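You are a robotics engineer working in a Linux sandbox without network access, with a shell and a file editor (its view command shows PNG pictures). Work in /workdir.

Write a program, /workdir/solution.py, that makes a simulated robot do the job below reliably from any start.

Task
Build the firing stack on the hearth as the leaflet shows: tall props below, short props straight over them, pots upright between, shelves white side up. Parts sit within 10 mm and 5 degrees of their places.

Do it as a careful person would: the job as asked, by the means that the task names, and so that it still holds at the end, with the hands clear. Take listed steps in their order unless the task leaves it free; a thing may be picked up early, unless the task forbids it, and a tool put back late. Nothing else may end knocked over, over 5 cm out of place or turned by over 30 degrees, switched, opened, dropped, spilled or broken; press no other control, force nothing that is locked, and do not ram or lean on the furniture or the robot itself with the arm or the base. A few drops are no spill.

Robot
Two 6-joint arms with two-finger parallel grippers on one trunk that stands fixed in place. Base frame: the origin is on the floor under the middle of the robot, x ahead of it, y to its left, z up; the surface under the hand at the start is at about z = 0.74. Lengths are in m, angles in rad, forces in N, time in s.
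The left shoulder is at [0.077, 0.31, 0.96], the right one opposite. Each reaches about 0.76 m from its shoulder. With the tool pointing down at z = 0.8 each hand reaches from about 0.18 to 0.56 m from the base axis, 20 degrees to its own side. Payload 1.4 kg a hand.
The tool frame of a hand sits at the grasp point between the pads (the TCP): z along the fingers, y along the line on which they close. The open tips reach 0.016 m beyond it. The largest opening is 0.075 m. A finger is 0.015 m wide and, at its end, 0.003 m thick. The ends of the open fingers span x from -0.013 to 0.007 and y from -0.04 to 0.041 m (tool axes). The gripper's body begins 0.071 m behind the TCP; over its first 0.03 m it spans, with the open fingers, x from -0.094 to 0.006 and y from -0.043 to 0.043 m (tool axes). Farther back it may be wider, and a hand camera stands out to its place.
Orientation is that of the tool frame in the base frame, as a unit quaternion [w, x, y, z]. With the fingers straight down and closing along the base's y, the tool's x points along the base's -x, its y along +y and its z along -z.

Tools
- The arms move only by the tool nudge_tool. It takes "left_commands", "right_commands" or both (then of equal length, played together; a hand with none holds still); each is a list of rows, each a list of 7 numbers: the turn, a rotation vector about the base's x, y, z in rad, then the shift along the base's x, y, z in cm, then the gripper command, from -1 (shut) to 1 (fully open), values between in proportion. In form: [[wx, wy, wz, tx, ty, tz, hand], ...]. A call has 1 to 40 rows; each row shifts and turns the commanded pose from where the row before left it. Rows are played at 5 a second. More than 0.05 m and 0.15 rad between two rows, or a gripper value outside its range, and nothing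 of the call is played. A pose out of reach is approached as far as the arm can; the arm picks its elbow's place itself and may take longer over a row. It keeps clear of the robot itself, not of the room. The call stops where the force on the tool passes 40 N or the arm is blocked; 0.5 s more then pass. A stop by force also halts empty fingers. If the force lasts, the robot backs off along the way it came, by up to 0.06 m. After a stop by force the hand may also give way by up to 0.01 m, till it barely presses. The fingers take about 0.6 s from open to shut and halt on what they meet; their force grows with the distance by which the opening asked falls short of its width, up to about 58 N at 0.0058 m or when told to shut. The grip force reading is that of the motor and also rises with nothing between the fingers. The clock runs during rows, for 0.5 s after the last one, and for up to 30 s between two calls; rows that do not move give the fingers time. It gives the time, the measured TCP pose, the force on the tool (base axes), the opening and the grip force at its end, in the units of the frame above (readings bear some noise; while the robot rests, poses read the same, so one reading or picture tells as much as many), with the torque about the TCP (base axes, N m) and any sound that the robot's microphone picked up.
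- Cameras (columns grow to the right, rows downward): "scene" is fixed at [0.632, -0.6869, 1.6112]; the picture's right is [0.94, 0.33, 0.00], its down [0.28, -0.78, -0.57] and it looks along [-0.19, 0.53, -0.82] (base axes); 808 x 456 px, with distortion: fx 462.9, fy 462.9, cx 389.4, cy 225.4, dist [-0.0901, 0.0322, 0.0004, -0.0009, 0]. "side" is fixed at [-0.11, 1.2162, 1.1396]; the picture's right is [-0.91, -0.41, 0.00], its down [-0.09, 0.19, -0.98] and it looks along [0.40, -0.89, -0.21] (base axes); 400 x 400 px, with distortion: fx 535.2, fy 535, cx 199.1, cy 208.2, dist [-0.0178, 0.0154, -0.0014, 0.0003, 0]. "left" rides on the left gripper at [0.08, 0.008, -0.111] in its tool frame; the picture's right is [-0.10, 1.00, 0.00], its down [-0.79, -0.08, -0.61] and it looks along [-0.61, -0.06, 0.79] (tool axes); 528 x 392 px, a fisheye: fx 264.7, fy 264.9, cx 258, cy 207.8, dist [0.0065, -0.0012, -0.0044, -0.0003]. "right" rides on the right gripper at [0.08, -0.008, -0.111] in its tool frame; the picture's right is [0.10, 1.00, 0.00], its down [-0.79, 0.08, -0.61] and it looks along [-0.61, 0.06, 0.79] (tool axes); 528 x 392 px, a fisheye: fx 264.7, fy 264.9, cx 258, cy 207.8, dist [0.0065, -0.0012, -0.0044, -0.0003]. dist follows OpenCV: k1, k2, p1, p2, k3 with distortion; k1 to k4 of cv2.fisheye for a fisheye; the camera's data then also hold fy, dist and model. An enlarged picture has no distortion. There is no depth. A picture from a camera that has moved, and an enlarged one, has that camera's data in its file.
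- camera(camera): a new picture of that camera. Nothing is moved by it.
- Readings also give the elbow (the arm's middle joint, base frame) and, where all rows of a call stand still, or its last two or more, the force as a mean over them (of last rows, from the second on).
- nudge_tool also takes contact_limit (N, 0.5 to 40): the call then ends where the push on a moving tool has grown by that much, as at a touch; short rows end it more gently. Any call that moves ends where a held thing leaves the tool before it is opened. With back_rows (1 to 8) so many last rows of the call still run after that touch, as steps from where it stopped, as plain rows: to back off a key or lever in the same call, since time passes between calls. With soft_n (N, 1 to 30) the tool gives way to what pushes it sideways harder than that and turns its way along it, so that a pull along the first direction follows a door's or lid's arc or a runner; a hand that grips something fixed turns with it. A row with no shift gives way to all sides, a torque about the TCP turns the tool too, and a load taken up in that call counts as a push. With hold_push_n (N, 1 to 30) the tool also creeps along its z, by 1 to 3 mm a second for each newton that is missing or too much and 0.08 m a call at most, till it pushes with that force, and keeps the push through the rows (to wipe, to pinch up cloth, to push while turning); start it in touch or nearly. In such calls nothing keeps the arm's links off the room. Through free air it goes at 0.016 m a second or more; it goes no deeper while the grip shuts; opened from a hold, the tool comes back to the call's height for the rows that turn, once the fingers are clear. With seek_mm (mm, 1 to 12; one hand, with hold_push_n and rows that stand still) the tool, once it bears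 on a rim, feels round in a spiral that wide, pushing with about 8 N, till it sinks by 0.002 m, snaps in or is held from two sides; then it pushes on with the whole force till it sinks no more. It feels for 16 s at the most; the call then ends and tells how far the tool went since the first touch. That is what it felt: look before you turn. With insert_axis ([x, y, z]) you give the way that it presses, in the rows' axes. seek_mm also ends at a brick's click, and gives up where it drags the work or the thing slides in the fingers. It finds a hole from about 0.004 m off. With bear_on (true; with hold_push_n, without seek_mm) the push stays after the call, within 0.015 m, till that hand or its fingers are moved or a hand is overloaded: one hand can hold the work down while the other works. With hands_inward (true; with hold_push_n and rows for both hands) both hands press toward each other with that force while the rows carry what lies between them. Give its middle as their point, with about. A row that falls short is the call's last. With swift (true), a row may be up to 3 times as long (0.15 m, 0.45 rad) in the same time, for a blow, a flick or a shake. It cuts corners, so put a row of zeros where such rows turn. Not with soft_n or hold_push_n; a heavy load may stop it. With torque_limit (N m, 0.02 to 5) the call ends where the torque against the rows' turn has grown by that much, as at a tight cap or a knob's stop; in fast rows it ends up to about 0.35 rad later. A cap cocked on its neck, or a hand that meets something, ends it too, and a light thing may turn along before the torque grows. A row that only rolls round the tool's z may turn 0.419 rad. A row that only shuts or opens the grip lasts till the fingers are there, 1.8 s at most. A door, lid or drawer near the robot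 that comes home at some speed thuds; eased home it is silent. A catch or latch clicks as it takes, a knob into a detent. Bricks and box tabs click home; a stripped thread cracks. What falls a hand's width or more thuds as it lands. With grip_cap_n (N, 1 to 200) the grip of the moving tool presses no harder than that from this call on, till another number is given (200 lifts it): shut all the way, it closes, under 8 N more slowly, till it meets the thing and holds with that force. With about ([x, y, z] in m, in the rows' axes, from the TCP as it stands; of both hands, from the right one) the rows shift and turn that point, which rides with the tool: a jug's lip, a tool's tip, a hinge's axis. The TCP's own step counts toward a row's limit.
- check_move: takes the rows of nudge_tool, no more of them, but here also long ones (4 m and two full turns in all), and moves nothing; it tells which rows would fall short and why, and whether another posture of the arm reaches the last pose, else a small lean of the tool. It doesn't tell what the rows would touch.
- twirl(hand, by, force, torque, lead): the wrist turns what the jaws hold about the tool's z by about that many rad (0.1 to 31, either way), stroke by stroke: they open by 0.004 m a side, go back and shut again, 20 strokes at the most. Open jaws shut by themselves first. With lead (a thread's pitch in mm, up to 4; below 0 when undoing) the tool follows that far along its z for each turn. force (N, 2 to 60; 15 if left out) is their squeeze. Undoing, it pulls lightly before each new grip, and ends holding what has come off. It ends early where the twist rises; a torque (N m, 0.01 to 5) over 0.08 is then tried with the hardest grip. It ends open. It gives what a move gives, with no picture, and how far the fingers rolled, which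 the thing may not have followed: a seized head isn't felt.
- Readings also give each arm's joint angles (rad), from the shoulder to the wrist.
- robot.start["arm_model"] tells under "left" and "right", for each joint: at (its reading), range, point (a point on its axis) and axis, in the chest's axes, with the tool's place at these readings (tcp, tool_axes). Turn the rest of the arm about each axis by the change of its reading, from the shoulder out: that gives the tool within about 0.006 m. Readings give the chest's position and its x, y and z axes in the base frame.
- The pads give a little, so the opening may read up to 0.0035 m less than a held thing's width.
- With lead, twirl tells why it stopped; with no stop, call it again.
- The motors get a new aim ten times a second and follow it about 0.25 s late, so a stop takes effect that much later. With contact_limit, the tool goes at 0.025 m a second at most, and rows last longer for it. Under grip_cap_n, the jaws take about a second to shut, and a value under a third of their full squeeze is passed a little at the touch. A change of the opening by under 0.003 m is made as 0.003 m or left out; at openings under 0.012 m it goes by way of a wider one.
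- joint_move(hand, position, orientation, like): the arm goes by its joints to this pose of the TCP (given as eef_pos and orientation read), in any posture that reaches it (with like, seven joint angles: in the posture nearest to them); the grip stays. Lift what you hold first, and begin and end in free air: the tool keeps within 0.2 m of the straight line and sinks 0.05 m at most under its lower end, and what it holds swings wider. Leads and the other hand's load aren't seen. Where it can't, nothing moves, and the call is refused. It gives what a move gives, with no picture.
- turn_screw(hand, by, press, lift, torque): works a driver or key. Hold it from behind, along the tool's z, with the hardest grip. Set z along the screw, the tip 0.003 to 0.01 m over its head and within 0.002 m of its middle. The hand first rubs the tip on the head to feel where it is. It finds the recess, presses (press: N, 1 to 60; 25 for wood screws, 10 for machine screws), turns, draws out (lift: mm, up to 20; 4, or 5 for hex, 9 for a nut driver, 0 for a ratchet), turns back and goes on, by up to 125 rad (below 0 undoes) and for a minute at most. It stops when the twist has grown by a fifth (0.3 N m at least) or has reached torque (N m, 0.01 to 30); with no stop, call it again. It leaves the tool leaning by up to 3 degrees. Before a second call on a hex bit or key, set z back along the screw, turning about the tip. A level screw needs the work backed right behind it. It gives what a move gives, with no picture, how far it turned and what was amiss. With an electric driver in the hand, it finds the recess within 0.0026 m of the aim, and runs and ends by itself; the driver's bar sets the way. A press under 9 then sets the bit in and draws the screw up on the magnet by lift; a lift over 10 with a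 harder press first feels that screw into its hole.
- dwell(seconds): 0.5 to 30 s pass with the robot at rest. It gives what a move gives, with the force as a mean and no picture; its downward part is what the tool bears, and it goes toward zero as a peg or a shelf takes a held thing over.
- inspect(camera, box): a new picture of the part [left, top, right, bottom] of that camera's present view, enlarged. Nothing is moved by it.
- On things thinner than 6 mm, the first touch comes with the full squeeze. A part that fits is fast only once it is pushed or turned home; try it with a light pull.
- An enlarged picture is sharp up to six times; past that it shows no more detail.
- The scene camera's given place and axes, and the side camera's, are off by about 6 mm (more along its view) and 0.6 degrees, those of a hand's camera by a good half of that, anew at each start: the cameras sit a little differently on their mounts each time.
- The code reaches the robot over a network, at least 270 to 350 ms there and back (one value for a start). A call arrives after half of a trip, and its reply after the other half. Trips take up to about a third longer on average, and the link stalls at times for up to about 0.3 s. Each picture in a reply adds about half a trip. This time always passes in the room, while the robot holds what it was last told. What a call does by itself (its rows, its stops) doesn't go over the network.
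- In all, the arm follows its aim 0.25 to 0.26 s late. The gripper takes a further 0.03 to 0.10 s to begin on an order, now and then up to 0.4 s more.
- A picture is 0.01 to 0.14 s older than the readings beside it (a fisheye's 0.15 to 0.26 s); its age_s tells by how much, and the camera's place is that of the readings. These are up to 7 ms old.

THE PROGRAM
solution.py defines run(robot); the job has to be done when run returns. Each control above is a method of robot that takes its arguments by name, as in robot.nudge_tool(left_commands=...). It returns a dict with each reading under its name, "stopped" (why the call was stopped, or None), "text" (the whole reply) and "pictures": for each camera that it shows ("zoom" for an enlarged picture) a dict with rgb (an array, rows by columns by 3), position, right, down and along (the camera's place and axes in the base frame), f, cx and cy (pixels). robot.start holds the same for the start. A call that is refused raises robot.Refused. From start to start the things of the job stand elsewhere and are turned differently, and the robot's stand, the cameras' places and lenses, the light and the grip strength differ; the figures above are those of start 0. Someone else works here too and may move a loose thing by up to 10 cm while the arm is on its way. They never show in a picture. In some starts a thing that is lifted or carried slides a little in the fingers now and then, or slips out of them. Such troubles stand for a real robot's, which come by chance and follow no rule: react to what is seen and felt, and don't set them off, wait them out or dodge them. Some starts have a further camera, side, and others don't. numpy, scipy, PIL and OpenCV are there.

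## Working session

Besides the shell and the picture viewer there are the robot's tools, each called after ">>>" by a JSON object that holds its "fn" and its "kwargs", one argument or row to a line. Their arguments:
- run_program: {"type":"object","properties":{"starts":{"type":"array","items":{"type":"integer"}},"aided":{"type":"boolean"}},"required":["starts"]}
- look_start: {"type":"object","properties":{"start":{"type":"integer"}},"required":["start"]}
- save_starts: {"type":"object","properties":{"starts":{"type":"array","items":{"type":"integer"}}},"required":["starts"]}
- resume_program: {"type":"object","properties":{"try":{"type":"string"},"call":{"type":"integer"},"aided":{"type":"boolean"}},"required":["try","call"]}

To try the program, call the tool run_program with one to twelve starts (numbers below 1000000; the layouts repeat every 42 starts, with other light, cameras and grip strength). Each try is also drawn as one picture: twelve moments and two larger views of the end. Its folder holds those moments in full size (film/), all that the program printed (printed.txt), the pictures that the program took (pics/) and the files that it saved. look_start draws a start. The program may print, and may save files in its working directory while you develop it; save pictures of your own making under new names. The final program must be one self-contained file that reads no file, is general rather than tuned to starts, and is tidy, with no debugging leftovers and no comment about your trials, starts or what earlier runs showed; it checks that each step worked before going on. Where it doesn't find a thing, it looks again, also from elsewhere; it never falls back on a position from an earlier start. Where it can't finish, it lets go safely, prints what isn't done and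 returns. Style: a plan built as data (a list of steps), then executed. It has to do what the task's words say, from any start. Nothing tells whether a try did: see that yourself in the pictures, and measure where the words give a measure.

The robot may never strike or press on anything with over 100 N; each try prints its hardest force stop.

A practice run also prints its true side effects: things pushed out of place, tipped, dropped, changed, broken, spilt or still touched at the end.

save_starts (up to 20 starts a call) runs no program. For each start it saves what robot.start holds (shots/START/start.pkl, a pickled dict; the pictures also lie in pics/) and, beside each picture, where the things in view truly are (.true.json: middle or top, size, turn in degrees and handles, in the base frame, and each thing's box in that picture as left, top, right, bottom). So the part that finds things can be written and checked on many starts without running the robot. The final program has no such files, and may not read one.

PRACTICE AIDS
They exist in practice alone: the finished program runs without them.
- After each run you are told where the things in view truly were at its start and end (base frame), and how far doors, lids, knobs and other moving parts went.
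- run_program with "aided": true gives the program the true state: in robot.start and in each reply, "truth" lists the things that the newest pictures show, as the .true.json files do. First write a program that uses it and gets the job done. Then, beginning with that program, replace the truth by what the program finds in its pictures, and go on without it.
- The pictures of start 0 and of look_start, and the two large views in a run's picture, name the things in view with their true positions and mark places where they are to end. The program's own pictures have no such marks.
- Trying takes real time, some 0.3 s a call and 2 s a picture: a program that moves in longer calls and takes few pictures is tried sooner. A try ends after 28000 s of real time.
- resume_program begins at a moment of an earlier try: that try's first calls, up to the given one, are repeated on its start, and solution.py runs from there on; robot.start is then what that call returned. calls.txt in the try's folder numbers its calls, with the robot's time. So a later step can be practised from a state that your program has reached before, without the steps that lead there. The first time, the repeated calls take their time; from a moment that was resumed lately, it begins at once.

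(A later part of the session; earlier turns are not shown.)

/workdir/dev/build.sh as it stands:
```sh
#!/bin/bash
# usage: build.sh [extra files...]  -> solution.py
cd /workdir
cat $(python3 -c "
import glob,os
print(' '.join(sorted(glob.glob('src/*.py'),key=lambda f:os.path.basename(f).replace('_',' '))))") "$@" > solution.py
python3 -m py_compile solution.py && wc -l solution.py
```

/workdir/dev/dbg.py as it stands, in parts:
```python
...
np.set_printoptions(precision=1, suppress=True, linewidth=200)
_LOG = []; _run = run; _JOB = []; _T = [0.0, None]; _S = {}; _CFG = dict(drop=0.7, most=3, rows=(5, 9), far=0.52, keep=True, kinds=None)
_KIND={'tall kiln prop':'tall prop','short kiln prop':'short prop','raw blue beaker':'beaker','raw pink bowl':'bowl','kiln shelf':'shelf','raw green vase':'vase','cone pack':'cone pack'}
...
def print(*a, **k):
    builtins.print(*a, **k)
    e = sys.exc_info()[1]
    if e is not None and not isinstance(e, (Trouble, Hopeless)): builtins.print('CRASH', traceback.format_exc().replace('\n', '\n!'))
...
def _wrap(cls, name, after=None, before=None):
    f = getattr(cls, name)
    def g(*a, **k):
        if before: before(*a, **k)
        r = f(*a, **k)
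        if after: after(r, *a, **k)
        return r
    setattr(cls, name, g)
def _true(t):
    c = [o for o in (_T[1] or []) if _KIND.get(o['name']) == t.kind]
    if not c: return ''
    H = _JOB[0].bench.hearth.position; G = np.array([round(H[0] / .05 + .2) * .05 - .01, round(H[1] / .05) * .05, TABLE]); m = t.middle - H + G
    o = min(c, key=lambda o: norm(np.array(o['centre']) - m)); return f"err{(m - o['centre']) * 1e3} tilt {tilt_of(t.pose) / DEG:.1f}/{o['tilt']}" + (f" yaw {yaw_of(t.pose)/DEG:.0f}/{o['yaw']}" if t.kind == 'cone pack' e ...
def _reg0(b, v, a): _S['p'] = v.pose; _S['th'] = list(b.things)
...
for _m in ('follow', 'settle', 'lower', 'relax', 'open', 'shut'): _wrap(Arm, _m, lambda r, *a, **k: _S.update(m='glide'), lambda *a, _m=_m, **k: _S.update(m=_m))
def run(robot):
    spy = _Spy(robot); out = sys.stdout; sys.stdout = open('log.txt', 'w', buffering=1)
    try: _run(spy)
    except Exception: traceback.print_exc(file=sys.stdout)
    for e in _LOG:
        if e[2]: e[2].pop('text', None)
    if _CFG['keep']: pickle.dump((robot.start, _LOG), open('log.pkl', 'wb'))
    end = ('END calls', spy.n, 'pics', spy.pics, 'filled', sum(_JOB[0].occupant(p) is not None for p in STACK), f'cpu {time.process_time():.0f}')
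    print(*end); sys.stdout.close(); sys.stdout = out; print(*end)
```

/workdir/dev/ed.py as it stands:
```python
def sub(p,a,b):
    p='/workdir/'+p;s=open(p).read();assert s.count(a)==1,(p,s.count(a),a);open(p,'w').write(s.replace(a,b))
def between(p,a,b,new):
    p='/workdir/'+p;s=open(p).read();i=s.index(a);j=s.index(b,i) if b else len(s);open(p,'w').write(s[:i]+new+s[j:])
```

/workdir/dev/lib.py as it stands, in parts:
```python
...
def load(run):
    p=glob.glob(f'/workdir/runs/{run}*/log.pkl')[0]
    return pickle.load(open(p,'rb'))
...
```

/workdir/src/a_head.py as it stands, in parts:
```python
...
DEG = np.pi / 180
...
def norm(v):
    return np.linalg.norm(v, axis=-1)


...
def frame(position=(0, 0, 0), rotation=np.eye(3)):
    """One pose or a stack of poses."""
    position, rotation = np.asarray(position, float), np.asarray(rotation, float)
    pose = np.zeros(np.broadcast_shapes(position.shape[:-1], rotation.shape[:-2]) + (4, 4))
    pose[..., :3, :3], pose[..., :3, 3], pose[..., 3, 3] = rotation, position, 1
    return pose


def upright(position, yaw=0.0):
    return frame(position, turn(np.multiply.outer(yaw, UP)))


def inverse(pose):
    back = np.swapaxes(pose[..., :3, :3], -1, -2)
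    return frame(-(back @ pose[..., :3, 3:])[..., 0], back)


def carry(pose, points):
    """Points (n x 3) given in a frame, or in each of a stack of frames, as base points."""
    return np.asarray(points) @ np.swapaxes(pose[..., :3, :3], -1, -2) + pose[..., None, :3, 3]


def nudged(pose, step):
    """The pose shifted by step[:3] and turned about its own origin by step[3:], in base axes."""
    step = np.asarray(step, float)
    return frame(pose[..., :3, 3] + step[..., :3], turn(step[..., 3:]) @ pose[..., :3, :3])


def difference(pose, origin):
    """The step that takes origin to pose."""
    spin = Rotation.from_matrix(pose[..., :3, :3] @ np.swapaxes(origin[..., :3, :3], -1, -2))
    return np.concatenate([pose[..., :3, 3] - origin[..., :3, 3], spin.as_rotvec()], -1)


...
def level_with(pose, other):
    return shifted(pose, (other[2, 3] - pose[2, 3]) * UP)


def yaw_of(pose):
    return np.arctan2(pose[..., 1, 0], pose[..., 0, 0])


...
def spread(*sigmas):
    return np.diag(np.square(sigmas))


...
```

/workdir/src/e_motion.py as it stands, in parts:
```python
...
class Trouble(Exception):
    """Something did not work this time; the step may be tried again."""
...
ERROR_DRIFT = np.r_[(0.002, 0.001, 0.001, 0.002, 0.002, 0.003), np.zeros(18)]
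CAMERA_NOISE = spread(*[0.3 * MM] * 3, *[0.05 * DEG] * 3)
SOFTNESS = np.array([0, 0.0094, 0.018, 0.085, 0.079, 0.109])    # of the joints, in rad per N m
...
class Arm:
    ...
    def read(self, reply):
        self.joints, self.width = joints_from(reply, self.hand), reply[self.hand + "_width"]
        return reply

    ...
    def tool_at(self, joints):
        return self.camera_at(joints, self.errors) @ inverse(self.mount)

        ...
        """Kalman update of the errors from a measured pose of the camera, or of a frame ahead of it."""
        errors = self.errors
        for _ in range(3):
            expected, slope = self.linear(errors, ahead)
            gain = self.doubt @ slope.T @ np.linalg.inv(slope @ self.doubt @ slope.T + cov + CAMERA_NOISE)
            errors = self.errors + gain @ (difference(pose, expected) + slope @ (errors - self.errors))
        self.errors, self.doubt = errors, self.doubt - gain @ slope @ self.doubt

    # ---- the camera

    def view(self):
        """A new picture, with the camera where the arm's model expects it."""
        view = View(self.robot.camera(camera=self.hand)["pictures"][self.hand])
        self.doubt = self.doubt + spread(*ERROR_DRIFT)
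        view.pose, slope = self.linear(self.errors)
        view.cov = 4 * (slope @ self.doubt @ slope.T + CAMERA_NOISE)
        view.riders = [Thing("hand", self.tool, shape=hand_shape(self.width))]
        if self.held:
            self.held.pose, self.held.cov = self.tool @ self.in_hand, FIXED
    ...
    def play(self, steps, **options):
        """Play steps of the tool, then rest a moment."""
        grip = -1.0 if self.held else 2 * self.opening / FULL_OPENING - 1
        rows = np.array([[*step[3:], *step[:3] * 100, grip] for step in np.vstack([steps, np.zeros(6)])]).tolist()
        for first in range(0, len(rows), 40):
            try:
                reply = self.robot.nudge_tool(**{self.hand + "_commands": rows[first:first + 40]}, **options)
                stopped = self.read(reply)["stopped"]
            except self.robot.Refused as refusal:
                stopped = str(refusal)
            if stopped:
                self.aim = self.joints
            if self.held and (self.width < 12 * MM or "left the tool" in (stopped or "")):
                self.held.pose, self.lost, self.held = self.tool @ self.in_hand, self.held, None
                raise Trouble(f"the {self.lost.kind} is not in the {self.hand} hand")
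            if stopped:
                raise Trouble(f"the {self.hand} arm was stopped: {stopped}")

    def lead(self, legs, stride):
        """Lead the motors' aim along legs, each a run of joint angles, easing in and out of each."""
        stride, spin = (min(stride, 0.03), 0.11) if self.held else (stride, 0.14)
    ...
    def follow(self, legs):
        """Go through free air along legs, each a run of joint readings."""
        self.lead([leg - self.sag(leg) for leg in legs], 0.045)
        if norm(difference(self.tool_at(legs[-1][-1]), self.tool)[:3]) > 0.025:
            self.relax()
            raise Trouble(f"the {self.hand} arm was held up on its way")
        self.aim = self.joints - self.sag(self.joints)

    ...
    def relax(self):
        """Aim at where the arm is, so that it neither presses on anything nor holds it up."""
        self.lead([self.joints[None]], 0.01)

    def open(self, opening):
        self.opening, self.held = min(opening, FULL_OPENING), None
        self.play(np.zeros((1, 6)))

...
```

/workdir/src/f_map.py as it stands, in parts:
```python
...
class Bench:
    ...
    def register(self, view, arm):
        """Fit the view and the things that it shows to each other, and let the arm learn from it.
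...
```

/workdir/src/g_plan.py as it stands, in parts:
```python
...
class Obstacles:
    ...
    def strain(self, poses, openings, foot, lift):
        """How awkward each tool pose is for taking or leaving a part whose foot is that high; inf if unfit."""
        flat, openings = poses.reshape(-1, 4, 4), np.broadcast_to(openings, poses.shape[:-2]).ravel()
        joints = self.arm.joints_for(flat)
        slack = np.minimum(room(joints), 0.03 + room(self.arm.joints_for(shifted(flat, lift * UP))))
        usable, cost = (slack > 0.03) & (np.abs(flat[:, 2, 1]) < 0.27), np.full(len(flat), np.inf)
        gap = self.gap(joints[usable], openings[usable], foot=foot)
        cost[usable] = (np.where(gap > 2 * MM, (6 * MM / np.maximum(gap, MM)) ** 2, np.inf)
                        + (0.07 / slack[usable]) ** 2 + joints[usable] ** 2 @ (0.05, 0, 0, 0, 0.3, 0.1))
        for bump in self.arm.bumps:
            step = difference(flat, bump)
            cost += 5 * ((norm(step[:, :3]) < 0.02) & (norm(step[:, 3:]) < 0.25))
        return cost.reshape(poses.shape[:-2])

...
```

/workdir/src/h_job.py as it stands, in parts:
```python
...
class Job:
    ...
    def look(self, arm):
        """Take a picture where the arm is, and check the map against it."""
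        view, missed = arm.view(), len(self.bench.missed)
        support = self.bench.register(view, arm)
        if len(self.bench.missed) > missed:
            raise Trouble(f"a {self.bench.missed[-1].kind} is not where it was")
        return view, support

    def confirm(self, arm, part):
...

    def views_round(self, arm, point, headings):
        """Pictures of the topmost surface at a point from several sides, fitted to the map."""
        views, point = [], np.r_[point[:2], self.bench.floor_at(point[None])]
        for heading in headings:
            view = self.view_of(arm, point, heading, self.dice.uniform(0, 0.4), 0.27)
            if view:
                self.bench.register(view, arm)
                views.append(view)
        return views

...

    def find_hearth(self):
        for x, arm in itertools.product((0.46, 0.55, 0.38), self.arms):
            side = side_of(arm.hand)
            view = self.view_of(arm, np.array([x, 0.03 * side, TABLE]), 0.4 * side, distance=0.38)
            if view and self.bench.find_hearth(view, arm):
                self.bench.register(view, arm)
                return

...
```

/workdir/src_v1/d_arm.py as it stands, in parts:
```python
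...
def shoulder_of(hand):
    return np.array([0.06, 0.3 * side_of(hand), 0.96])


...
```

```bash
cd /workdir; cat > /tmp/e1.py <<'EOF'
import sys; sys.path.insert(0,'dev')
from ed import *
sub('src/e_motion.py','''    # ---- the camera

''','''    def straighten(self):
        """Put the arm's stand back where it belongs.  Returns the move that the map has to make with it."""
        offsets, give, stand, seat = np.split(self.errors, 4)
        shoulder, base = shoulder_of(self.hand), nudged(np.eye(4), stand)
        believed = upright(carry(base, [shoulder])[0], stand[5] + offsets[0])
        move = level_with(frame(shoulder), believed) @ inverse(believed)
        self.errors = np.r_[offsets, give, difference(move @ base, np.eye(4)), seat]
        return move

    # ---- the camera

''')
sub('src/e_motion.py','''                reply = self.robot.nudge_tool(**{self.hand + "_commands": rows[first:first + 40]}, **options)
                stopped = self.read(reply)["stopped"]
            except self.robot.Refused as refusal:
                stopped = str(refusal)
            if stopped:
                self.aim = self.joints
''','''                reply = self.robot.nudge_tool(**{self.hand + "_commands": rows[first:first + 40]}, **options)
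                stopped, fell_short = self.read(reply)["stopped"], "out of reach" in reply["text"]
            except self.robot.Refused as refusal:
                stopped, fell_short = str(refusal), True
            if stopped or fell_short:
                self.aim = self.joints
''')
sub('src/e_motion.py','''                raise Trouble(f"the {self.hand} arm was stopped: {stopped}")
''','''                raise Trouble(f"the {self.hand} arm was stopped: {stopped}")
            if fell_short:
                break
''')
sub('src/e_motion.py','''        if norm(difference(self.tool_at(legs[-1][-1]), self.tool)[:3]) > 0.025:
            self.relax()
''','''        end = self.tool_at(legs[-1][-1])
        if norm(difference(end, self.tool)[:3]) > 0.025:
            self.bumps.append(end)
            self.relax()
''')
sub('src/g_plan.py','''(norm(step[:, :3]) < 0.02) & (norm(step[:, 3:]) < 0.25)''','''(norm(step[:, :2]) < 0.02) & (norm(step[:, 3:]) < 0.25)''')
sub('src/h_job.py','''    def find_hearth(self):
''','''    def find_hearth(self):
        """Find the hearth.  One picture leaves its bearing in doubt; further ones from other sides settle it."""
''')
sub('src/h_job.py','''                self.bench.register(view, arm)
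                return
''','''                self.bench.register(view, arm)
                self.views_round(arm, self.bench.hearth.position, (0.8 * side, 0, -0.8 * side), 0.35)
                self.bench.hearth.pose = arm.straighten() @ self.bench.hearth.pose
                return
''')
sub('src/h_job.py','''    def views_round(self, arm, point, headings):''','''    def views_round(self, arm, point, headings, distance=0.27):''')
sub('src/h_job.py','''self.dice.uniform(0, 0.4), 0.27)''','''self.dice.uniform(0, 0.4), distance)''')
sub('dev/dbg.py',"drop=0.7","drop=0.0")
sub('dev/dbg.py',"m = t.middle - H + G","m = carry(inverse(_JOB[0].bench.hearth.pose), [t.middle])[0] + G")
sub('dev/dbg.py',"""f" yaw {yaw_of(t.pose)/DEG:.0f}/""","""f" yaw {(yaw_of(t.pose) - yaw_of(_JOB[0].bench.hearth.pose))/DEG:.0f}/""")
sub('dev/dbg.py',"def run(robot):","""_wrap(Arm, 'straighten', lambda r, a: print('GAUGE', a.hand, 'before', _JOB[0].bench.hearth.position * 1e3, f'{yaw_of(_JOB[0].bench.hearth.pose) / DEG:.1f}', 'after', (r @ _JOB[0].bench.hearth.pose)[:3, 3] * 1e3, f'{yaw_of(r @ _JOB[0].bench.hearth.pose) / DEG:.1f}', 'offsets', a.errors[:6] / DEG))
if _CFG.get('upto'):
    _bp = build_plan
    def build_plan(job): return _bp(job)[:_CFG['upto']]
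def run(robot):""")
sub('dev/dbg.py',"kinds=None)","kinds=None, upto=1)")
EOF
python3 /tmp/e1.py; dev/build.sh dev/dbg.py; grep -h "out of reach" -r runs/020_start25/*.txt | head -5; cat dev/sum.py; ls runs | tail -5
```

```text
2032 solution.py
import sys,re,glob
for f in sorted(glob.glob(f'/workdir/runs/{sys.argv[1]}*/printed.txt')):
    g=glob.glob(f.replace('printed.txt','**/log.txt'),recursive=True)
    name=f.split('/')[-2];f=g[0] if g else f
    print('==',name);cur='';worst=0;odd=False
    for l in open(f):
        if l.startswith('TAKE'):
            cur=l.strip();m=re.search(r'tilt (\d+)/(\d+)',l);odd=int(m[1])+int(m[2])>0
            if odd: print('  ',cur[:130])
        elif l.startswith('PUT'):
            if float(l.strip('PUT []\n').split()[2])<770 and not odd: print('  ',cur.split(' at ')[0],'-> bench',l[4:].strip())
        elif l.startswith('   load'):
            m=re.search(r'slid \[(.*?)\](?: err\[(.*?)\] tilt (.*?)/(\d+))?',l);s=[float(x) for x in m[1].split()]
            e=[float(x) for x in (m[2] or '0').split()]
            if max(map(abs,s))>3 or max(map(abs,e))>3.5 or m[3] and abs(float(m[3])-int(m[4]))>3: print('    ',cur.split(' pitch')[0][5:],l.strip())
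        elif l.startswith('DONE'):
            o=[float(x) for x in re.search(r'\[(.*?)\]',l)[1].split()];d=(o[0]**2+o[1]**2)**.5;worst=max(worst,d)
            if d>3.5 or abs(o[5])>2.5: print('    ',l.strip())
        elif l.startswith('SURVEY'):
            if 'lacking []' not in l or 'leaflet []' in l: print('  >',l[:200])
        elif l.startswith('END'): print('  ',l.strip(),'worst %.1f'%worst)
        elif not l.startswith(' ') and not l.startswith('The firing'): print('  >',l.strip()[:230])
020_start20
020_start25
020_start26
020_start27
020_start28
```

```bash
cd /workdir; python3 - <<'EOF'
import pickle,glob
f=glob.glob('runs/020_start25/**/log.pkl',recursive=True)[0]
st,log=pickle.load(open(f,'rb'))
for n,k,r in log:
    if r and any('out of reach' in key for key in r):
        print({key:(v if key!='pictures' else '') for key,v in r.items() if key not in('truth',)});break
EOF
grep -c "" runs/020_start25/calls.txt; grep -i "reach" runs/020_start25/calls.txt | head -3 | cut -c1-400
```

```text
{'stopped': None, 'time': 351.3, 'left_eef_pos': [0.2403, 0.5242, 1.0059], 'left_orientation': [0.107, -0.432, 0.894, 0.054], 'left_contact_force': [0.1, 0.9, 0.8], 'left_wrist_torque': [0.03, -0.04, 0.0], 'left_width': 0.0582, 'left_finger_force': 0.1, 'left_joint angles': [-0.89, 0.009, 0.0, 1.7, 1.192, 1.576, 0.009], 'left_elbow': [0.0739, 0.3171, 1.2241], 'right_eef_pos': [0.2881, -0.2169, 0.8383], 'right_orientation': [0.325, 0.056, 0.934, -0.139], 'right_contact_force': [0.6, 0.1, 0.1], 'right_wrist_torque': [0.0, 0.01, -0.02], 'right_width': 0.0579, 'right_finger_force': 0.2, 'right_joint angles': [0.675, -0.106, 0.0, 2.618, 0.278, 2.213, 0.675], 'right_elbow': [0.0541, -0.3051, 1.223], 'right hand out of reach, approached as far as the arm can': "row 7 (row 7: the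 arm would meet the robot's body; short by 0.009 m and 0.0 rad)", "right joints allow a turn about the tool's z of": [0.0, -2.443], 'chest position': [0.0002, -0.0002, 0.9601], 'chest axes': [[1.0, 0.0, 0.0], [0.0, 1.0, 0.0], [0.0, 0.0, 1.0]], 'pictures': ''}
213
```

```bash
cd /workdir; cat > /tmp/e1.py <<'EOF'
import sys; sys.path.insert(0,'dev')
from ed import *
sub('src/e_motion.py','''"out of reach" in reply["text"]''','''any("out of reach" in name for name in reply)''')
EOF
python3 /tmp/e1.py; dev/build.sh dev/dbg.py
```

```text
2032 solution.py
```

>>> {"fn": "run_program", "kwargs": {
  "starts": [25,3,11,17,22,36],
  "aided": true
}}

```text
start 25: the program ran to its end; ended at 27 s after 9 calls; force stops 0; side effects: none; picture: runs/021_start25/film.png
truly, at the start (base frame, m): tall kiln prop middle [0.34, 0.121, 0.777], turned 124.0 degrees; raw blue beaker middle [0.365, -0.226, 0.77], turned 98.0 degrees; tall kiln prop middle [0.367, 0.334, 0.777], turned 38.0 degrees; raw blue beaker middle [0.489, -0.404, 0.77], turned 107.0 degrees; tall kiln prop middle [0.396, 0.428, 0.777], turned -65.0 degrees; raw blue beaker middle [0.45, -0.264, 0.77], turned -177.0 degrees; kiln shelf middle [0.524, 0.296, 0.759], turned -87.0 degrees; short kiln prop middle [0.384, 0.23, 0.762], turned -133.0 degrees; raw pink bowl middle [0.416, 0.556, 0.756], turned 71.0 degrees; short kiln prop middle [0.396, -0.014, 0.762], turned 164.0 degrees; raw pink bowl middle [0.666, 0.454, 0.756], turned 119.0 degrees; short kiln prop middle [0.331, 0.064, 0.762], turned -95.0 degrees; raw pink bowl middle [0.526, -0.224, 0.756], turned 33.0 degrees; kiln shelf middle [0.579, -0.071, 0.759], turned -81.0 degrees; raw green vase middle [0.337, -0.312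, 0.771], turned -121.0 degrees; cone pack middle [0.544, 0.489, 0.765], turned 21.0 degrees
truly, at the end (base frame, m): tall kiln prop middle [0.34, 0.121, 0.777], turned 124.0 degrees; raw blue beaker middle [0.365, -0.226, 0.77], turned 98.0 degrees; tall kiln prop middle [0.367, 0.334, 0.777], turned 38.0 degrees; raw blue beaker middle [0.489, -0.404, 0.77], turned 107.0 degrees; tall kiln prop middle [0.396, 0.428, 0.777], turned -65.0 degrees; raw blue beaker middle [0.45, -0.264, 0.77], turned -177.0 degrees; kiln shelf middle [0.524, 0.296, 0.759], turned -87.0 degrees; short kiln prop middle [0.384, 0.23, 0.762], turned -133.0 degrees; raw pink bowl middle [0.416, 0.556, 0.756], turned 71.0 degrees; short kiln prop middle [0.396, -0.014, 0.762], turned 164.0 degrees; raw pink bowl middle [0.666, 0.454, 0.756], turned 119.0 degrees; short kiln prop middle [0.331, 0.064, 0.762], turned -95.0 degrees; raw pink bowl middle [0.526, -0.224, 0.756], turned 33.0 degrees; kiln shelf middle [0.579, -0.071, 0.759], turned -81.0 degrees; raw green vase middle [0.337, -0.312, 0.771], turned -121.0 degrees; cone pack middle [0.544, 0.489, 0.765], turned 21.0 degrees
END calls 9 pics 4 filled 0 cpu 6

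start 3: the program ran to its end; ended at 23 s after 9 calls; force stops 0; side effects: none; picture: runs/021_start3/film.png
truly, at the start (base frame, m): tall kiln prop middle [0.341, 0.063, 0.777], turned -99.0 degrees; raw blue beaker middle [0.327, -0.476, 0.77], turned 14.0 degrees; tall kiln prop middle [0.341, 0.193, 0.777], turned -49.0 degrees; raw blue beaker middle [0.315, -0.342, 0.77], turned -72.0 degrees; tall kiln prop middle [0.385, 0.288, 0.777], turned -95.0 degrees; raw blue beaker middle [0.479, -0.371, 0.77], turned -154.0 degrees; kiln shelf middle [0.497, 0.163, 0.759], turned -85.0 degrees; short kiln prop middle [0.349, 0.145, 0.762], turned -93.0 degrees; raw pink bowl middle [0.46, 0.431, 0.756], turned 92.0 degrees; short kiln prop middle [0.361, -0.208, 0.762], turned -114.0 degrees; raw pink bowl middle [0.487, 0.326, 0.756], turned -157.0 degrees; short kiln prop middle [0.315, -0.208, 0.762], turned -93.0 degrees; raw pink bowl middle [0.714, -0.316, 0.756], turned -98.0 degrees; kiln shelf middle [0.498, -0.236, 0.759], turned -84.0 degrees; raw green vase middle [0.543, -0.487, 0.771], turned -106.0 degrees; cone pack middle [0.541, 0.043, 0.765], turned 16.0 degrees
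truly, at the end (base frame, m): tall kiln prop middle [0.341, 0.063, 0.777], turned -99.0 degrees; raw blue beaker middle [0.327, -0.476, 0.77], turned 14.0 degrees; tall kiln prop middle [0.341, 0.193, 0.777], turned -49.0 degrees; raw blue beaker middle [0.315, -0.342, 0.77], turned -72.0 degrees; tall kiln prop middle [0.385, 0.288, 0.777], turned -95.0 degrees; raw blue beaker middle [0.479, -0.371, 0.77], turned -154.0 degrees; kiln shelf middle [0.497, 0.163, 0.759], turned -85.0 degrees; short kiln prop middle [0.349, 0.145, 0.762], turned -93.0 degrees; raw pink bowl middle [0.46, 0.431, 0.756], turned 92.0 degrees; short kiln prop middle [0.361, -0.208, 0.762], turned -114.0 degrees; raw pink bowl middle [0.487, 0.326, 0.756], turned -157.0 degrees; short kiln prop middle [0.315, -0.208, 0.762], turned -93.0 degrees; raw pink bowl middle [0.714, -0.316, 0.756], turned -98.0 degrees; kiln shelf middle [0.498, -0.236, 0.759], turned -84.0 degrees; raw green vase middle [0.543, -0.487, 0.771], turned -106.0 degrees; cone pack middle [0.541, 0.043, 0.765], turned 16.0 degrees
END calls 9 pics 4 filled 0 cpu 7

start 11: the program ran to its end; ended at 25 s after 9 calls; force stops 0; side effects: none; picture: runs/021_start11/film.png
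truly, at the start (base frame, m): tall kiln prop middle [0.38, 0.153, 0.777], turned 54.0 degrees; raw blue beaker middle [0.392, -0.216, 0.77], turned -37.0 degrees; tall kiln prop middle [0.348, 0.267, 0.777], turned -142.0 degrees; raw blue beaker middle [0.347, 0.069, 0.77], turned 86.0 degrees; tall kiln prop middle [0.488, 0.411, 0.777], turned -77.0 degrees; raw blue beaker middle [0.346, -0.293, 0.77], turned -31.0 degrees; kiln shelf middle [0.546, 0.233, 0.759], turned -61.0 degrees; short kiln prop middle [0.379, 0.203, 0.762], turned -64.0 degrees; raw pink bowl middle [0.393, 0.436, 0.756], turned -128.0 degrees; short kiln prop middle [0.408, -0.038, 0.762], turned 20.0 degrees; raw pink bowl middle [0.63, 0.408, 0.756], turned -107.0 degrees; short kiln prop middle [0.352, -0.138, 0.762], turned -67.0 degrees; raw pink bowl middle [0.496, -0.406, 0.756], turned -140.0 degrees; kiln shelf middle [0.582, -0.146, 0.759], turned -92.0 degrees; raw green vase middle [0.487, -0.3, 0.771], turned -113.0 degrees; cone pack middle [0.535, 0.536, 0.765], turned 74.0 degrees
truly, at the end (base frame, m): tall kiln prop middle [0.38, 0.153, 0.777], turned 54.0 degrees; raw blue beaker middle [0.392, -0.216, 0.77], turned -37.0 degrees; tall kiln prop middle [0.348, 0.267, 0.777], turned -142.0 degrees; raw blue beaker middle [0.347, 0.069, 0.77], turned 86.0 degrees; tall kiln prop middle [0.488, 0.411, 0.777], turned -77.0 degrees; raw blue beaker middle [0.346, -0.293, 0.77], turned -31.0 degrees; kiln shelf middle [0.546, 0.233, 0.759], turned -61.0 degrees; short kiln prop middle [0.379, 0.203, 0.762], turned -64.0 degrees; raw pink bowl middle [0.393, 0.436, 0.756], turned -128.0 degrees; short kiln prop middle [0.408, -0.038, 0.762], turned 20.0 degrees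; raw pink bowl middle [0.63, 0.408, 0.756], turned -107.0 degrees; short kiln prop middle [0.352, -0.138, 0.762], turned -67.0 degrees; raw pink bowl middle [0.496, -0.406, 0.756], turned -140.0 degrees; kiln shelf middle [0.582, -0.146, 0.759], turned -92.0 degrees; raw green vase middle [0.487, -0.3, 0.771], turned -113.0 degrees; cone pack middle [0.535, 0.536, 0.765], turned 74.0 degrees
END calls 9 pics 4 filled 0 cpu 7

start 17: the program ran to its end; ended at 25 s after 9 calls; force stops 0; side effects: none; picture: runs/021_start17/film.png
truly, at the start (base frame, m): tall kiln prop middle [0.355, 0.03, 0.777], turned -26.0 degrees; raw blue beaker middle [0.57, -0.539, 0.77], turned 171.0 degrees; tall kiln prop middle [0.334, 0.159, 0.777], turned -116.0 degrees; raw blue beaker middle [0.372, -0.359, 0.77], turned 46.0 degrees; tall kiln prop middle [0.392, 0.197, 0.777], turned -64.0 degrees; raw blue beaker middle [0.562, -0.409, 0.77], turned -174.0 degrees; kiln shelf middle [0.535, 0.146, 0.759], turned -107.0 degrees; short kiln prop middle [0.342, -0.018, 0.762], turned -82.0 degrees; raw pink bowl middle [0.363, 0.364, 0.756], turned 40.0 degrees; short kiln prop middle [0.35, -0.09, 0.762], turned 53.0 degrees; raw pink bowl middle [0.496, 0.405, 0.756], turned -20.0 degrees; short kiln prop middle [0.371, -0.189, 0.762], turned -79.0 degrees; raw pink bowl middle [0.47, -0.579, 0.756], turned 31.0 degrees; kiln shelf middle [0.527, -0.24, 0.759], turned -83.0 degrees; raw green vase middle [0.406, -0.455, 0.771], turned -163.0 degrees; cone pack middle [0.661, 0.346, 0.765], turned -142.0 degrees
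truly, at the end (base frame, m): tall kiln prop middle [0.355, 0.03, 0.777], turned -26.0 degrees; raw blue beaker middle [0.57, -0.539, 0.77], turned 171.0 degrees; tall kiln prop middle [0.334, 0.159, 0.777], turned -116.0 degrees; raw blue beaker middle [0.372, -0.359, 0.77], turned 46.0 degrees; tall kiln prop middle [0.392, 0.197, 0.777], turned -64.0 degrees; raw blue beaker middle [0.562, -0.409, 0.77], turned -174.0 degrees; kiln shelf middle [0.535, 0.146, 0.759], turned -107.0 degrees; short kiln prop middle [0.342, -0.018, 0.762], turned -82.0 degrees; raw pink bowl middle [0.363, 0.364, 0.756], turned 40.0 degrees; short kiln prop middle [0.35, -0.09, 0.762], turned 53.0 degrees; raw pink bowl middle [0.496, 0.405, 0.756], turned -20.0 degrees; short kiln prop middle [0.371, -0.189, 0.762], turned -79.0 degrees; raw pink bowl middle [0.47, -0.579, 0.756], turned 31.0 degrees; kiln shelf middle [0.527, -0.24, 0.759], turned -83.0 degrees; raw green vase middle [0.406, -0.455, 0.771], turned -163.0 degrees; cone pack middle [0.661, 0.346, 0.765], turned -142.0 degrees
END calls 9 pics 4 filled 0 cpu 6

start 22: the program ran to its end; ended at 24 s after 9 calls; force stops 0; side effects: none; picture: runs/021_start22/film.png
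truly, at the start (base frame, m): tall kiln prop middle [0.325, 0.152, 0.777], turned -106.0 degrees; raw blue beaker middle [0.356, -0.192, 0.77], turned 61.0 degrees; tall kiln prop middle [0.403, 0.158, 0.777], turned -88.0 degrees; raw blue beaker middle [0.568, -0.051, 0.77], turned -13.0 degrees; tall kiln prop middle [0.364, 0.283, 0.777], turned -125.0 degrees; raw blue beaker middle [0.329, -0.281, 0.77], turned 17.0 degrees; kiln shelf middle [0.514, 0.311, 0.759], turned -100.0 degrees; short kiln prop middle [0.373, 0.221, 0.762], turned 10.0 degrees; raw pink bowl middle [0.372, 0.409, 0.756], turned 79.0 degrees; short kiln prop middle [0.352, 0.01, 0.762], turned -24.0 degrees; raw pink bowl middle [0.7, 0.378, 0.756], turned 25.0 degrees; short kiln prop middle [0.375, -0.123, 0.762], turned -96.0 degrees; raw pink bowl middle [0.549, -0.42, 0.756], turned 37.0 degrees; kiln shelf middle [0.505, -0.175, 0.759], turned -90.0 degrees; raw green vase middle [0.647, -0.241, 0.771], turned 12.0 degrees; cone pack middle [0.319, 0.222, 0.765], turned -16.0 degrees
truly, at the end (base frame, m): tall kiln prop middle [0.325, 0.152, 0.777], turned -106.0 degrees; raw blue beaker middle [0.356, -0.192, 0.77], turned 61.0 degrees; tall kiln prop middle [0.403, 0.158, 0.777], turned -88.0 degrees; raw blue beaker middle [0.568, -0.051, 0.77], turned -13.0 degrees; tall kiln prop middle [0.364, 0.283, 0.777], turned -125.0 degrees; raw blue beaker middle [0.329, -0.281, 0.77], turned 17.0 degrees; kiln shelf middle [0.514, 0.311, 0.759], turned -100.0 degrees; short kiln prop middle [0.373, 0.221, 0.762], turned 10.0 degrees; raw pink bowl middle [0.372, 0.409, 0.756], turned 79.0 degrees; short kiln prop middle [0.352, 0.01, 0.762], turned -24.0 degrees; raw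 pink bowl middle [0.7, 0.378, 0.756], turned 25.0 degrees; short kiln prop middle [0.375, -0.123, 0.762], turned -96.0 degrees; raw pink bowl middle [0.549, -0.42, 0.756], turned 37.0 degrees; kiln shelf middle [0.505, -0.175, 0.759], turned -90.0 degrees; raw green vase middle [0.647, -0.241, 0.771], turned 12.0 degrees; cone pack middle [0.319, 0.222, 0.765], turned -16.0 degrees
END calls 9 pics 4 filled 0 cpu 6

start 36: the program ran to its end; ended at 25 s after 9 calls; force stops 0; side effects: none; picture: runs/021_start36/film.png
truly, at the start (base frame, m): tall kiln prop middle [0.475, 0.145, 0.777], turned -111.0 degrees; raw blue beaker middle [0.426, 0.051, 0.77], turned -39.0 degrees; tall kiln prop middle [0.464, 0.271, 0.777], turned -81.0 degrees; raw blue beaker middle [0.552, -0.425, 0.77], turned 132.0 degrees; tall kiln prop middle [0.465, 0.383, 0.777], turned -53.0 degrees; raw blue beaker middle [0.438, -0.46, 0.77], turned -27.0 degrees; kiln shelf middle [0.585, 0.283, 0.759], turned -87.0 degrees; short kiln prop middle [0.449, 0.194, 0.762], turned -112.0 degrees; raw pink bowl middle [0.636, 0.421, 0.756], turned -95.0 degrees; short kiln prop middle [0.431, -0.038, 0.762], turned -87.0 degrees; raw pink bowl middle [0.522, 0.466, 0.756], turned 113.0 degrees; short kiln prop middle [0.473, -0.112, 0.762], turned -95.0 degrees; raw pink bowl middle [0.626, -0.407, 0.756], turned -86.0 degrees; kiln shelf middle [0.63, -0.153, 0.759], turned -127.0 degrees; raw green vase middle [0.583, -0.314, 0.771], turned -100.0 degrees; cone pack middle [0.659, 0.161, 0.765], turned 33.0 degrees
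truly, at the end (base frame, m): tall kiln prop middle [0.475, 0.145, 0.777], turned -111.0 degrees; raw blue beaker middle [0.426, 0.051, 0.77], turned -39.0 degrees; tall kiln prop middle [0.464, 0.271, 0.777], turned -81.0 degrees; raw blue beaker middle [0.552, -0.425, 0.77], turned 132.0 degrees; tall kiln prop middle [0.465, 0.383, 0.777], turned -53.0 degrees; raw blue beaker middle [0.438, -0.46, 0.77], turned -27.0 degrees; kiln shelf middle [0.585, 0.283, 0.759], turned -87.0 degrees; short kiln prop middle [0.449, 0.194, 0.762], turned -112.0 degrees; raw pink bowl middle [0.636, 0.421, 0.756], turned -95.0 degrees; short kiln prop middle [0.431, -0.038, 0.762], turned -87.0 degrees; raw pink bowl middle [0.522, 0.466, 0.756], turned 113.0 degrees; short kiln prop middle [0.473, -0.112, 0.762], turned -95.0 degrees; raw pink bowl middle [0.626, -0.407, 0.756], turned -86.0 degrees; kiln shelf middle [0.63, -0.153, 0.759], turned -127.0 degrees; raw green vase middle [0.583, -0.314, 0.771], turned -100.0 degrees; cone pack middle [0.659, 0.161, 0.765], turned 33.0 degrees
END calls 9 pics 4 filled 0 cpu 6
```

```bash
cd /workdir; for f in runs/021*/; do echo $f; grep -h "GAUGE\|look" $(find $f -name log.txt) | cut -c1-200; done
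```

```text
runs/021_start11/
   look0 l [478 416] corr [ 0.1  0.1  0.1 -0.   0.  -0. ] 
   look1 l [516 446] corr [-1.2 -1.9 -0.3  0.  -0.1 -0.2] 
   look2 l [487 421] corr [-0.9  1.2  0.5 -0.1 -0.1 -0.1] 
   look3 l [514 459] corr [-0.5 -1.6  0.6 -0.4 -0.2 -0.1] 
GAUGE left before [493.7  52.8 740. ] -0.0 after [501.3  41.9 740. ] -0.3 offsets [-0.1 -0.1 -0.3 -2.8 -2.5  2.1]
runs/021_start17/
   look0 l [469 416] corr [ 0.2  0.4 -0.1 -0.1  0.  -0. ] 
   look1 l [529 499] corr [ 1.5  1.2 -0.   0.4  0.  -0.1] 
   look2 l [519 458] corr [-0.7 -2.  -0.8 -0.2 -0.6 -0.2] 
   look3 l [535 482] corr [-1.5  1.4 -0.9 -0.  -0.5 -0. ] 
GAUGE left before [467.8 -47.2 740. ] 0.2 after [498.2 -49.5 740. ] 0.9 offsets [-0.2 -0.3 -0.1 -1.9 -0.4 -1. ]
runs/021_start22/
   look0 l [486 437] corr [-0. -0. -0.  0. -0. -0.] 
   look1 l [504 466] corr [0.4 1.9 0.9 0.1 0.  0.1] 
   look2 l [513 434] corr [-1.2 -2.  -0.1  0.1 -0.  -0.3] 
   look3 l [522 476] corr [ 0.6 -0.6  0.5 -0.1 -0.6 -0.1] 
GAUGE left before [479.2  47.7 740. ] 0.0 after [493.4  50.2 740. ] 0.7 offsets [-0.2 -0.1 -0.3 -0.3 -0.  -0.7]
runs/021_start25/
   look0 l [481 445] corr [ 0.1 -0.2  0.1  0.   0.   0. ] 
   look1 l [499 447] corr [-10.6   2.3   1.2  -0.5   0.8  -0.2] 
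   look2 l [506 446] corr [-7.4  3.9  0.2  0.  -0.5 -0.1] 
   look3 l [521 456] corr [-3.7  1.6  0.6 -0.  -1.3  0.1] 
GAUGE left before [490.9 114.9 740. ] 9.9 after [493.6 103.4 740. ] 4.2 offsets [ 0.5 -0.3 -0.6 -0.2  0.4  3.1]
runs/021_start3/
   look0 l [487 444] corr [ 0.1  0.1 -0.  -0.   0.  -0. ] 
   look1 l [487 443] corr [ 2.7  1.8 -0.7  0.3  0.   0. ] 
   look2 l [526 473] corr [-0.8  0.7 -0.7  0.1 -0.3 -0.2] 
   look3 l [501 447] corr [ 0.4  0.8  0.2 -0.1 -0.1  0. ] 
GAUGE left before [445.5 -51.3 740. ] 0.1 after [441.3 -52.4 740. ] -0.7 offsets [ 0.2 -0.2 -0.  -0.1 -0.7 -4.3]
runs/021_start36/
   look0 l [335 303] corr [-0.2  0.6 -0.4 -0.  -0.1 -0.1] 
   look1 l [530 501] corr [-2.6  1.7  1.   0.4 -0.2 -0.2] 
   look2 l [531 495] corr [-1.5 -0.9  0.6 -0.2 -0.3 -0. ] 
   look3 l [519 461] corr [-1.1  0.4 -0.6 -0.1 -0.2  0.1] 
GAUGE left before [570.5  45.7 740. ] 0.1 after [595.3  51.4 740. ] 0.9 offsets [-0.2 -0.1 -0.1 -1.1 -0.1  0.3]
```

```bash
cd /workdir; cat > /tmp/e1.py <<'EOF'
import sys; sys.path.insert(0,'dev')
from ed import *
sub('src/e_motion.py','''CAMERA_NOISE =''','''ERROR_OF_NEW_MAP = np.r_[np.zeros(12), (0.1, 0.1, 0, 0, 0, 10 * DEG), np.zeros(6)]
CAMERA_NOISE =''')
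sub('src/h_job.py','''                self.bench.register(view, arm)
                self.views_round(''','''                arm.doubt = arm.doubt + spread(*ERROR_OF_NEW_MAP)
                self.bench.register(view, arm)
                self.views_round(''')
sub('dev/dbg.py',"upto=1","upto=2")
EOF
python3 /tmp/e1.py; dev/build.sh dev/dbg.py
```

```text
2034 solution.py
```

>>> {"fn": "run_program", "kwargs": {
  "starts": [25,3,11,36],
  "aided": true
}}

```text
start 25: the program ran to its end; ended at 106 s after 38 calls; force stops 0; side effects: none; picture: runs/022_start25/film.png
truly, at the start (base frame, m): tall kiln prop middle [0.34, 0.121, 0.777], turned 124.0 degrees; raw blue beaker middle [0.365, -0.226, 0.77], turned 98.0 degrees; tall kiln prop middle [0.367, 0.334, 0.777], turned 38.0 degrees; raw blue beaker middle [0.489, -0.404, 0.77], turned 107.0 degrees; tall kiln prop middle [0.396, 0.428, 0.777], turned -65.0 degrees; raw blue beaker middle [0.45, -0.264, 0.77], turned -177.0 degrees; kiln shelf middle [0.524, 0.296, 0.759], turned -87.0 degrees; short kiln prop middle [0.384, 0.23, 0.762], turned -133.0 degrees; raw pink bowl middle [0.416, 0.556, 0.756], turned 71.0 degrees; short kiln prop middle [0.396, -0.014, 0.762], turned 164.0 degrees; raw pink bowl middle [0.666, 0.454, 0.756], turned 119.0 degrees; short kiln prop middle [0.331, 0.064, 0.762], turned -95.0 degrees; raw pink bowl middle [0.526, -0.224, 0.756], turned 33.0 degrees; kiln shelf middle [0.579, -0.071, 0.759], turned -81.0 degrees; raw green vase middle [0.337, -0.312, 0.771], turned -121.0 degrees; cone pack middle [0.544, 0.489, 0.765], turned 21.0 degrees
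truly, at the end (base frame, m): tall kiln prop middle [0.34, 0.121, 0.777], turned 124.0 degrees; raw blue beaker middle [0.365, -0.226, 0.77], turned 98.0 degrees; tall kiln prop middle [0.367, 0.334, 0.777], turned 38.0 degrees; raw blue beaker middle [0.489, -0.404, 0.77], turned 107.0 degrees; tall kiln prop middle [0.396, 0.428, 0.777], turned -65.0 degrees; raw blue beaker middle [0.45, -0.264, 0.77], turned -177.0 degrees; kiln shelf middle [0.524, 0.296, 0.759], turned -87.0 degrees; short kiln prop middle [0.384, 0.23, 0.762], turned -133.0 degrees; raw pink bowl middle [0.416, 0.556, 0.756], turned 71.0 degrees; short kiln prop middle [0.396, -0.014, 0.762], turned 164.0 degrees; raw pink bowl middle [0.666, 0.454, 0.756], turned 119.0 degrees; short kiln prop middle [0.331, 0.064, 0.762], turned -95.0 degrees; raw pink bowl middle [0.526, -0.224, 0.756], turned 33.0 degrees; kiln shelf middle [0.579, -0.071, 0.759], turned -81.0 degrees; raw green vase middle [0.337, -0.312, 0.771], turned -121.0 degrees; cone pack middle [0.544, 0.489, 0.765], turned 21.0 degrees
END calls 38 pics 18 filled 0 cpu 33

start 3: the program ran to its end; ended at 96 s after 38 calls; force stops 0; side effects: none; picture: runs/022_start3/film.png
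truly, at the start (base frame, m): tall kiln prop middle [0.341, 0.063, 0.777], turned -99.0 degrees; raw blue beaker middle [0.327, -0.476, 0.77], turned 14.0 degrees; tall kiln prop middle [0.341, 0.193, 0.777], turned -49.0 degrees; raw blue beaker middle [0.315, -0.342, 0.77], turned -72.0 degrees; tall kiln prop middle [0.385, 0.288, 0.777], turned -95.0 degrees; raw blue beaker middle [0.479, -0.371, 0.77], turned -154.0 degrees; kiln shelf middle [0.497, 0.163, 0.759], turned -85.0 degrees; short kiln prop middle [0.349, 0.145, 0.762], turned -93.0 degrees; raw pink bowl middle [0.46, 0.431, 0.756], turned 92.0 degrees; short kiln prop middle [0.361, -0.208, 0.762], turned -114.0 degrees; raw pink bowl middle [0.487, 0.326, 0.756], turned -157.0 degrees; short kiln prop middle [0.315, -0.208, 0.762], turned -93.0 degrees; raw pink bowl middle [0.714, -0.316, 0.756], turned -98.0 degrees; kiln shelf middle [0.498, -0.236, 0.759], turned -84.0 degrees; raw green vase middle [0.543, -0.487, 0.771], turned -106.0 degrees; cone pack middle [0.541, 0.043, 0.765], turned 16.0 degrees
truly, at the end (base frame, m): tall kiln prop middle [0.341, 0.063, 0.777], turned -99.0 degrees; raw blue beaker middle [0.327, -0.476, 0.77], turned 14.0 degrees; tall kiln prop middle [0.341, 0.193, 0.777], turned -49.0 degrees; raw blue beaker middle [0.315, -0.342, 0.77], turned -72.0 degrees; tall kiln prop middle [0.385, 0.288, 0.777], turned -95.0 degrees; raw blue beaker middle [0.479, -0.371, 0.77], turned -154.0 degrees; kiln shelf middle [0.497, 0.163, 0.759], turned -85.0 degrees; short kiln prop middle [0.349, 0.145, 0.762], turned -93.0 degrees; raw pink bowl middle [0.46, 0.431, 0.756], turned 92.0 degrees; short kiln prop middle [0.361, -0.208, 0.762], turned -114.0 degrees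; raw pink bowl middle [0.487, 0.326, 0.756], turned -157.0 degrees; short kiln prop middle [0.315, -0.208, 0.762], turned -93.0 degrees; raw pink bowl middle [0.714, -0.316, 0.756], turned -98.0 degrees; kiln shelf middle [0.498, -0.236, 0.759], turned -84.0 degrees; raw green vase middle [0.543, -0.487, 0.771], turned -106.0 degrees; cone pack middle [0.541, 0.043, 0.765], turned 16.0 degrees
END calls 38 pics 18 filled 0 cpu 26

start 11: the program ran to its end; ended at 107 s after 38 calls; force stops 0; side effects: none; picture: runs/022_start11/film.png
truly, at the start (base frame, m): tall kiln prop middle [0.38, 0.153, 0.777], turned 54.0 degrees; raw blue beaker middle [0.392, -0.216, 0.77], turned -37.0 degrees; tall kiln prop middle [0.348, 0.267, 0.777], turned -142.0 degrees; raw blue beaker middle [0.347, 0.069, 0.77], turned 86.0 degrees; tall kiln prop middle [0.488, 0.411, 0.777], turned -77.0 degrees; raw blue beaker middle [0.346, -0.293, 0.77], turned -31.0 degrees; kiln shelf middle [0.546, 0.233, 0.759], turned -61.0 degrees; short kiln prop middle [0.379, 0.203, 0.762], turned -64.0 degrees; raw pink bowl middle [0.393, 0.436, 0.756], turned -128.0 degrees; short kiln prop middle [0.408, -0.038, 0.762], turned 20.0 degrees; raw pink bowl middle [0.63, 0.408, 0.756], turned -107.0 degrees; short kiln prop middle [0.352, -0.138, 0.762], turned -67.0 degrees; raw pink bowl middle [0.496, -0.406, 0.756], turned -140.0 degrees; kiln shelf middle [0.582, -0.146, 0.759], turned -92.0 degrees; raw green vase middle [0.487, -0.3, 0.771], turned -113.0 degrees; cone pack middle [0.535, 0.536, 0.765], turned 74.0 degrees
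truly, at the end (base frame, m): tall kiln prop middle [0.38, 0.153, 0.777], turned 54.0 degrees; raw blue beaker middle [0.392, -0.216, 0.77], turned -37.0 degrees; tall kiln prop middle [0.348, 0.267, 0.777], turned -142.0 degrees; raw blue beaker middle [0.347, 0.069, 0.77], turned 86.0 degrees; tall kiln prop middle [0.488, 0.411, 0.777], turned -77.0 degrees; raw blue beaker middle [0.346, -0.293, 0.77], turned -31.0 degrees; kiln shelf middle [0.546, 0.233, 0.759], turned -61.0 degrees; short kiln prop middle [0.379, 0.203, 0.762], turned -64.0 degrees; raw pink bowl middle [0.393, 0.436, 0.756], turned -128.0 degrees; short kiln prop middle [0.408, -0.038, 0.762], turned 20.0 degrees; raw pink bowl middle [0.63, 0.408, 0.756], turned -107.0 degrees; short kiln prop middle [0.352, -0.138, 0.762], turned -67.0 degrees; raw pink bowl middle [0.496, -0.406, 0.756], turned -140.0 degrees; kiln shelf middle [0.582, -0.146, 0.759], turned -92.0 degrees; raw green vase middle [0.487, -0.3, 0.771], turned -113.0 degrees; cone pack middle [0.535, 0.536, 0.765], turned 74.0 degrees
END calls 38 pics 18 filled 0 cpu 32

start 36: the program ran to its end; ended at 107 s after 38 calls; force stops 0; side effects: none; picture: runs/022_start36/film.png
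truly, at the start (base frame, m): tall kiln prop middle [0.475, 0.145, 0.777], turned -111.0 degrees; raw blue beaker middle [0.426, 0.051, 0.77], turned -39.0 degrees; tall kiln prop middle [0.464, 0.271, 0.777], turned -81.0 degrees; raw blue beaker middle [0.552, -0.425, 0.77], turned 132.0 degrees; tall kiln prop middle [0.465, 0.383, 0.777], turned -53.0 degrees; raw blue beaker middle [0.438, -0.46, 0.77], turned -27.0 degrees; kiln shelf middle [0.585, 0.283, 0.759], turned -87.0 degrees; short kiln prop middle [0.449, 0.194, 0.762], turned -112.0 degrees; raw pink bowl middle [0.636, 0.421, 0.756], turned -95.0 degrees; short kiln prop middle [0.431, -0.038, 0.762], turned -87.0 degrees; raw pink bowl middle [0.522, 0.466, 0.756], turned 113.0 degrees; short kiln prop middle [0.473, -0.112, 0.762], turned -95.0 degrees; raw pink bowl middle [0.626, -0.407, 0.756], turned -86.0 degrees; kiln shelf middle [0.63, -0.153, 0.759], turned -127.0 degrees; raw green vase middle [0.583, -0.314, 0.771], turned -100.0 degrees; cone pack middle [0.659, 0.161, 0.765], turned 33.0 degrees
truly, at the end (base frame, m): tall kiln prop middle [0.475, 0.145, 0.777], turned -111.0 degrees; raw blue beaker middle [0.426, 0.051, 0.77], turned -39.0 degrees; tall kiln prop middle [0.464, 0.271, 0.777], turned -81.0 degrees; raw blue beaker middle [0.552, -0.425, 0.77], turned 132.0 degrees; tall kiln prop middle [0.465, 0.383, 0.777], turned -53.0 degrees; raw blue beaker middle [0.438, -0.46, 0.77], turned -27.0 degrees; kiln shelf middle [0.585, 0.283, 0.759], turned -87.0 degrees; short kiln prop middle [0.449, 0.194, 0.762], turned -112.0 degrees; raw pink bowl middle [0.636, 0.421, 0.756], turned -95.0 degrees; short kiln prop middle [0.431, -0.038, 0.762], turned -87.0 degrees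; raw pink bowl middle [0.522, 0.466, 0.756], turned 113.0 degrees; short kiln prop middle [0.473, -0.112, 0.762], turned -95.0 degrees; raw pink bowl middle [0.626, -0.407, 0.756], turned -86.0 degrees; kiln shelf middle [0.63, -0.153, 0.759], turned -127.0 degrees; raw green vase middle [0.583, -0.314, 0.771], turned -100.0 degrees; cone pack middle [0.659, 0.161, 0.765], turned 33.0 degrees
END calls 38 pics 18 filled 0 cpu 35
```

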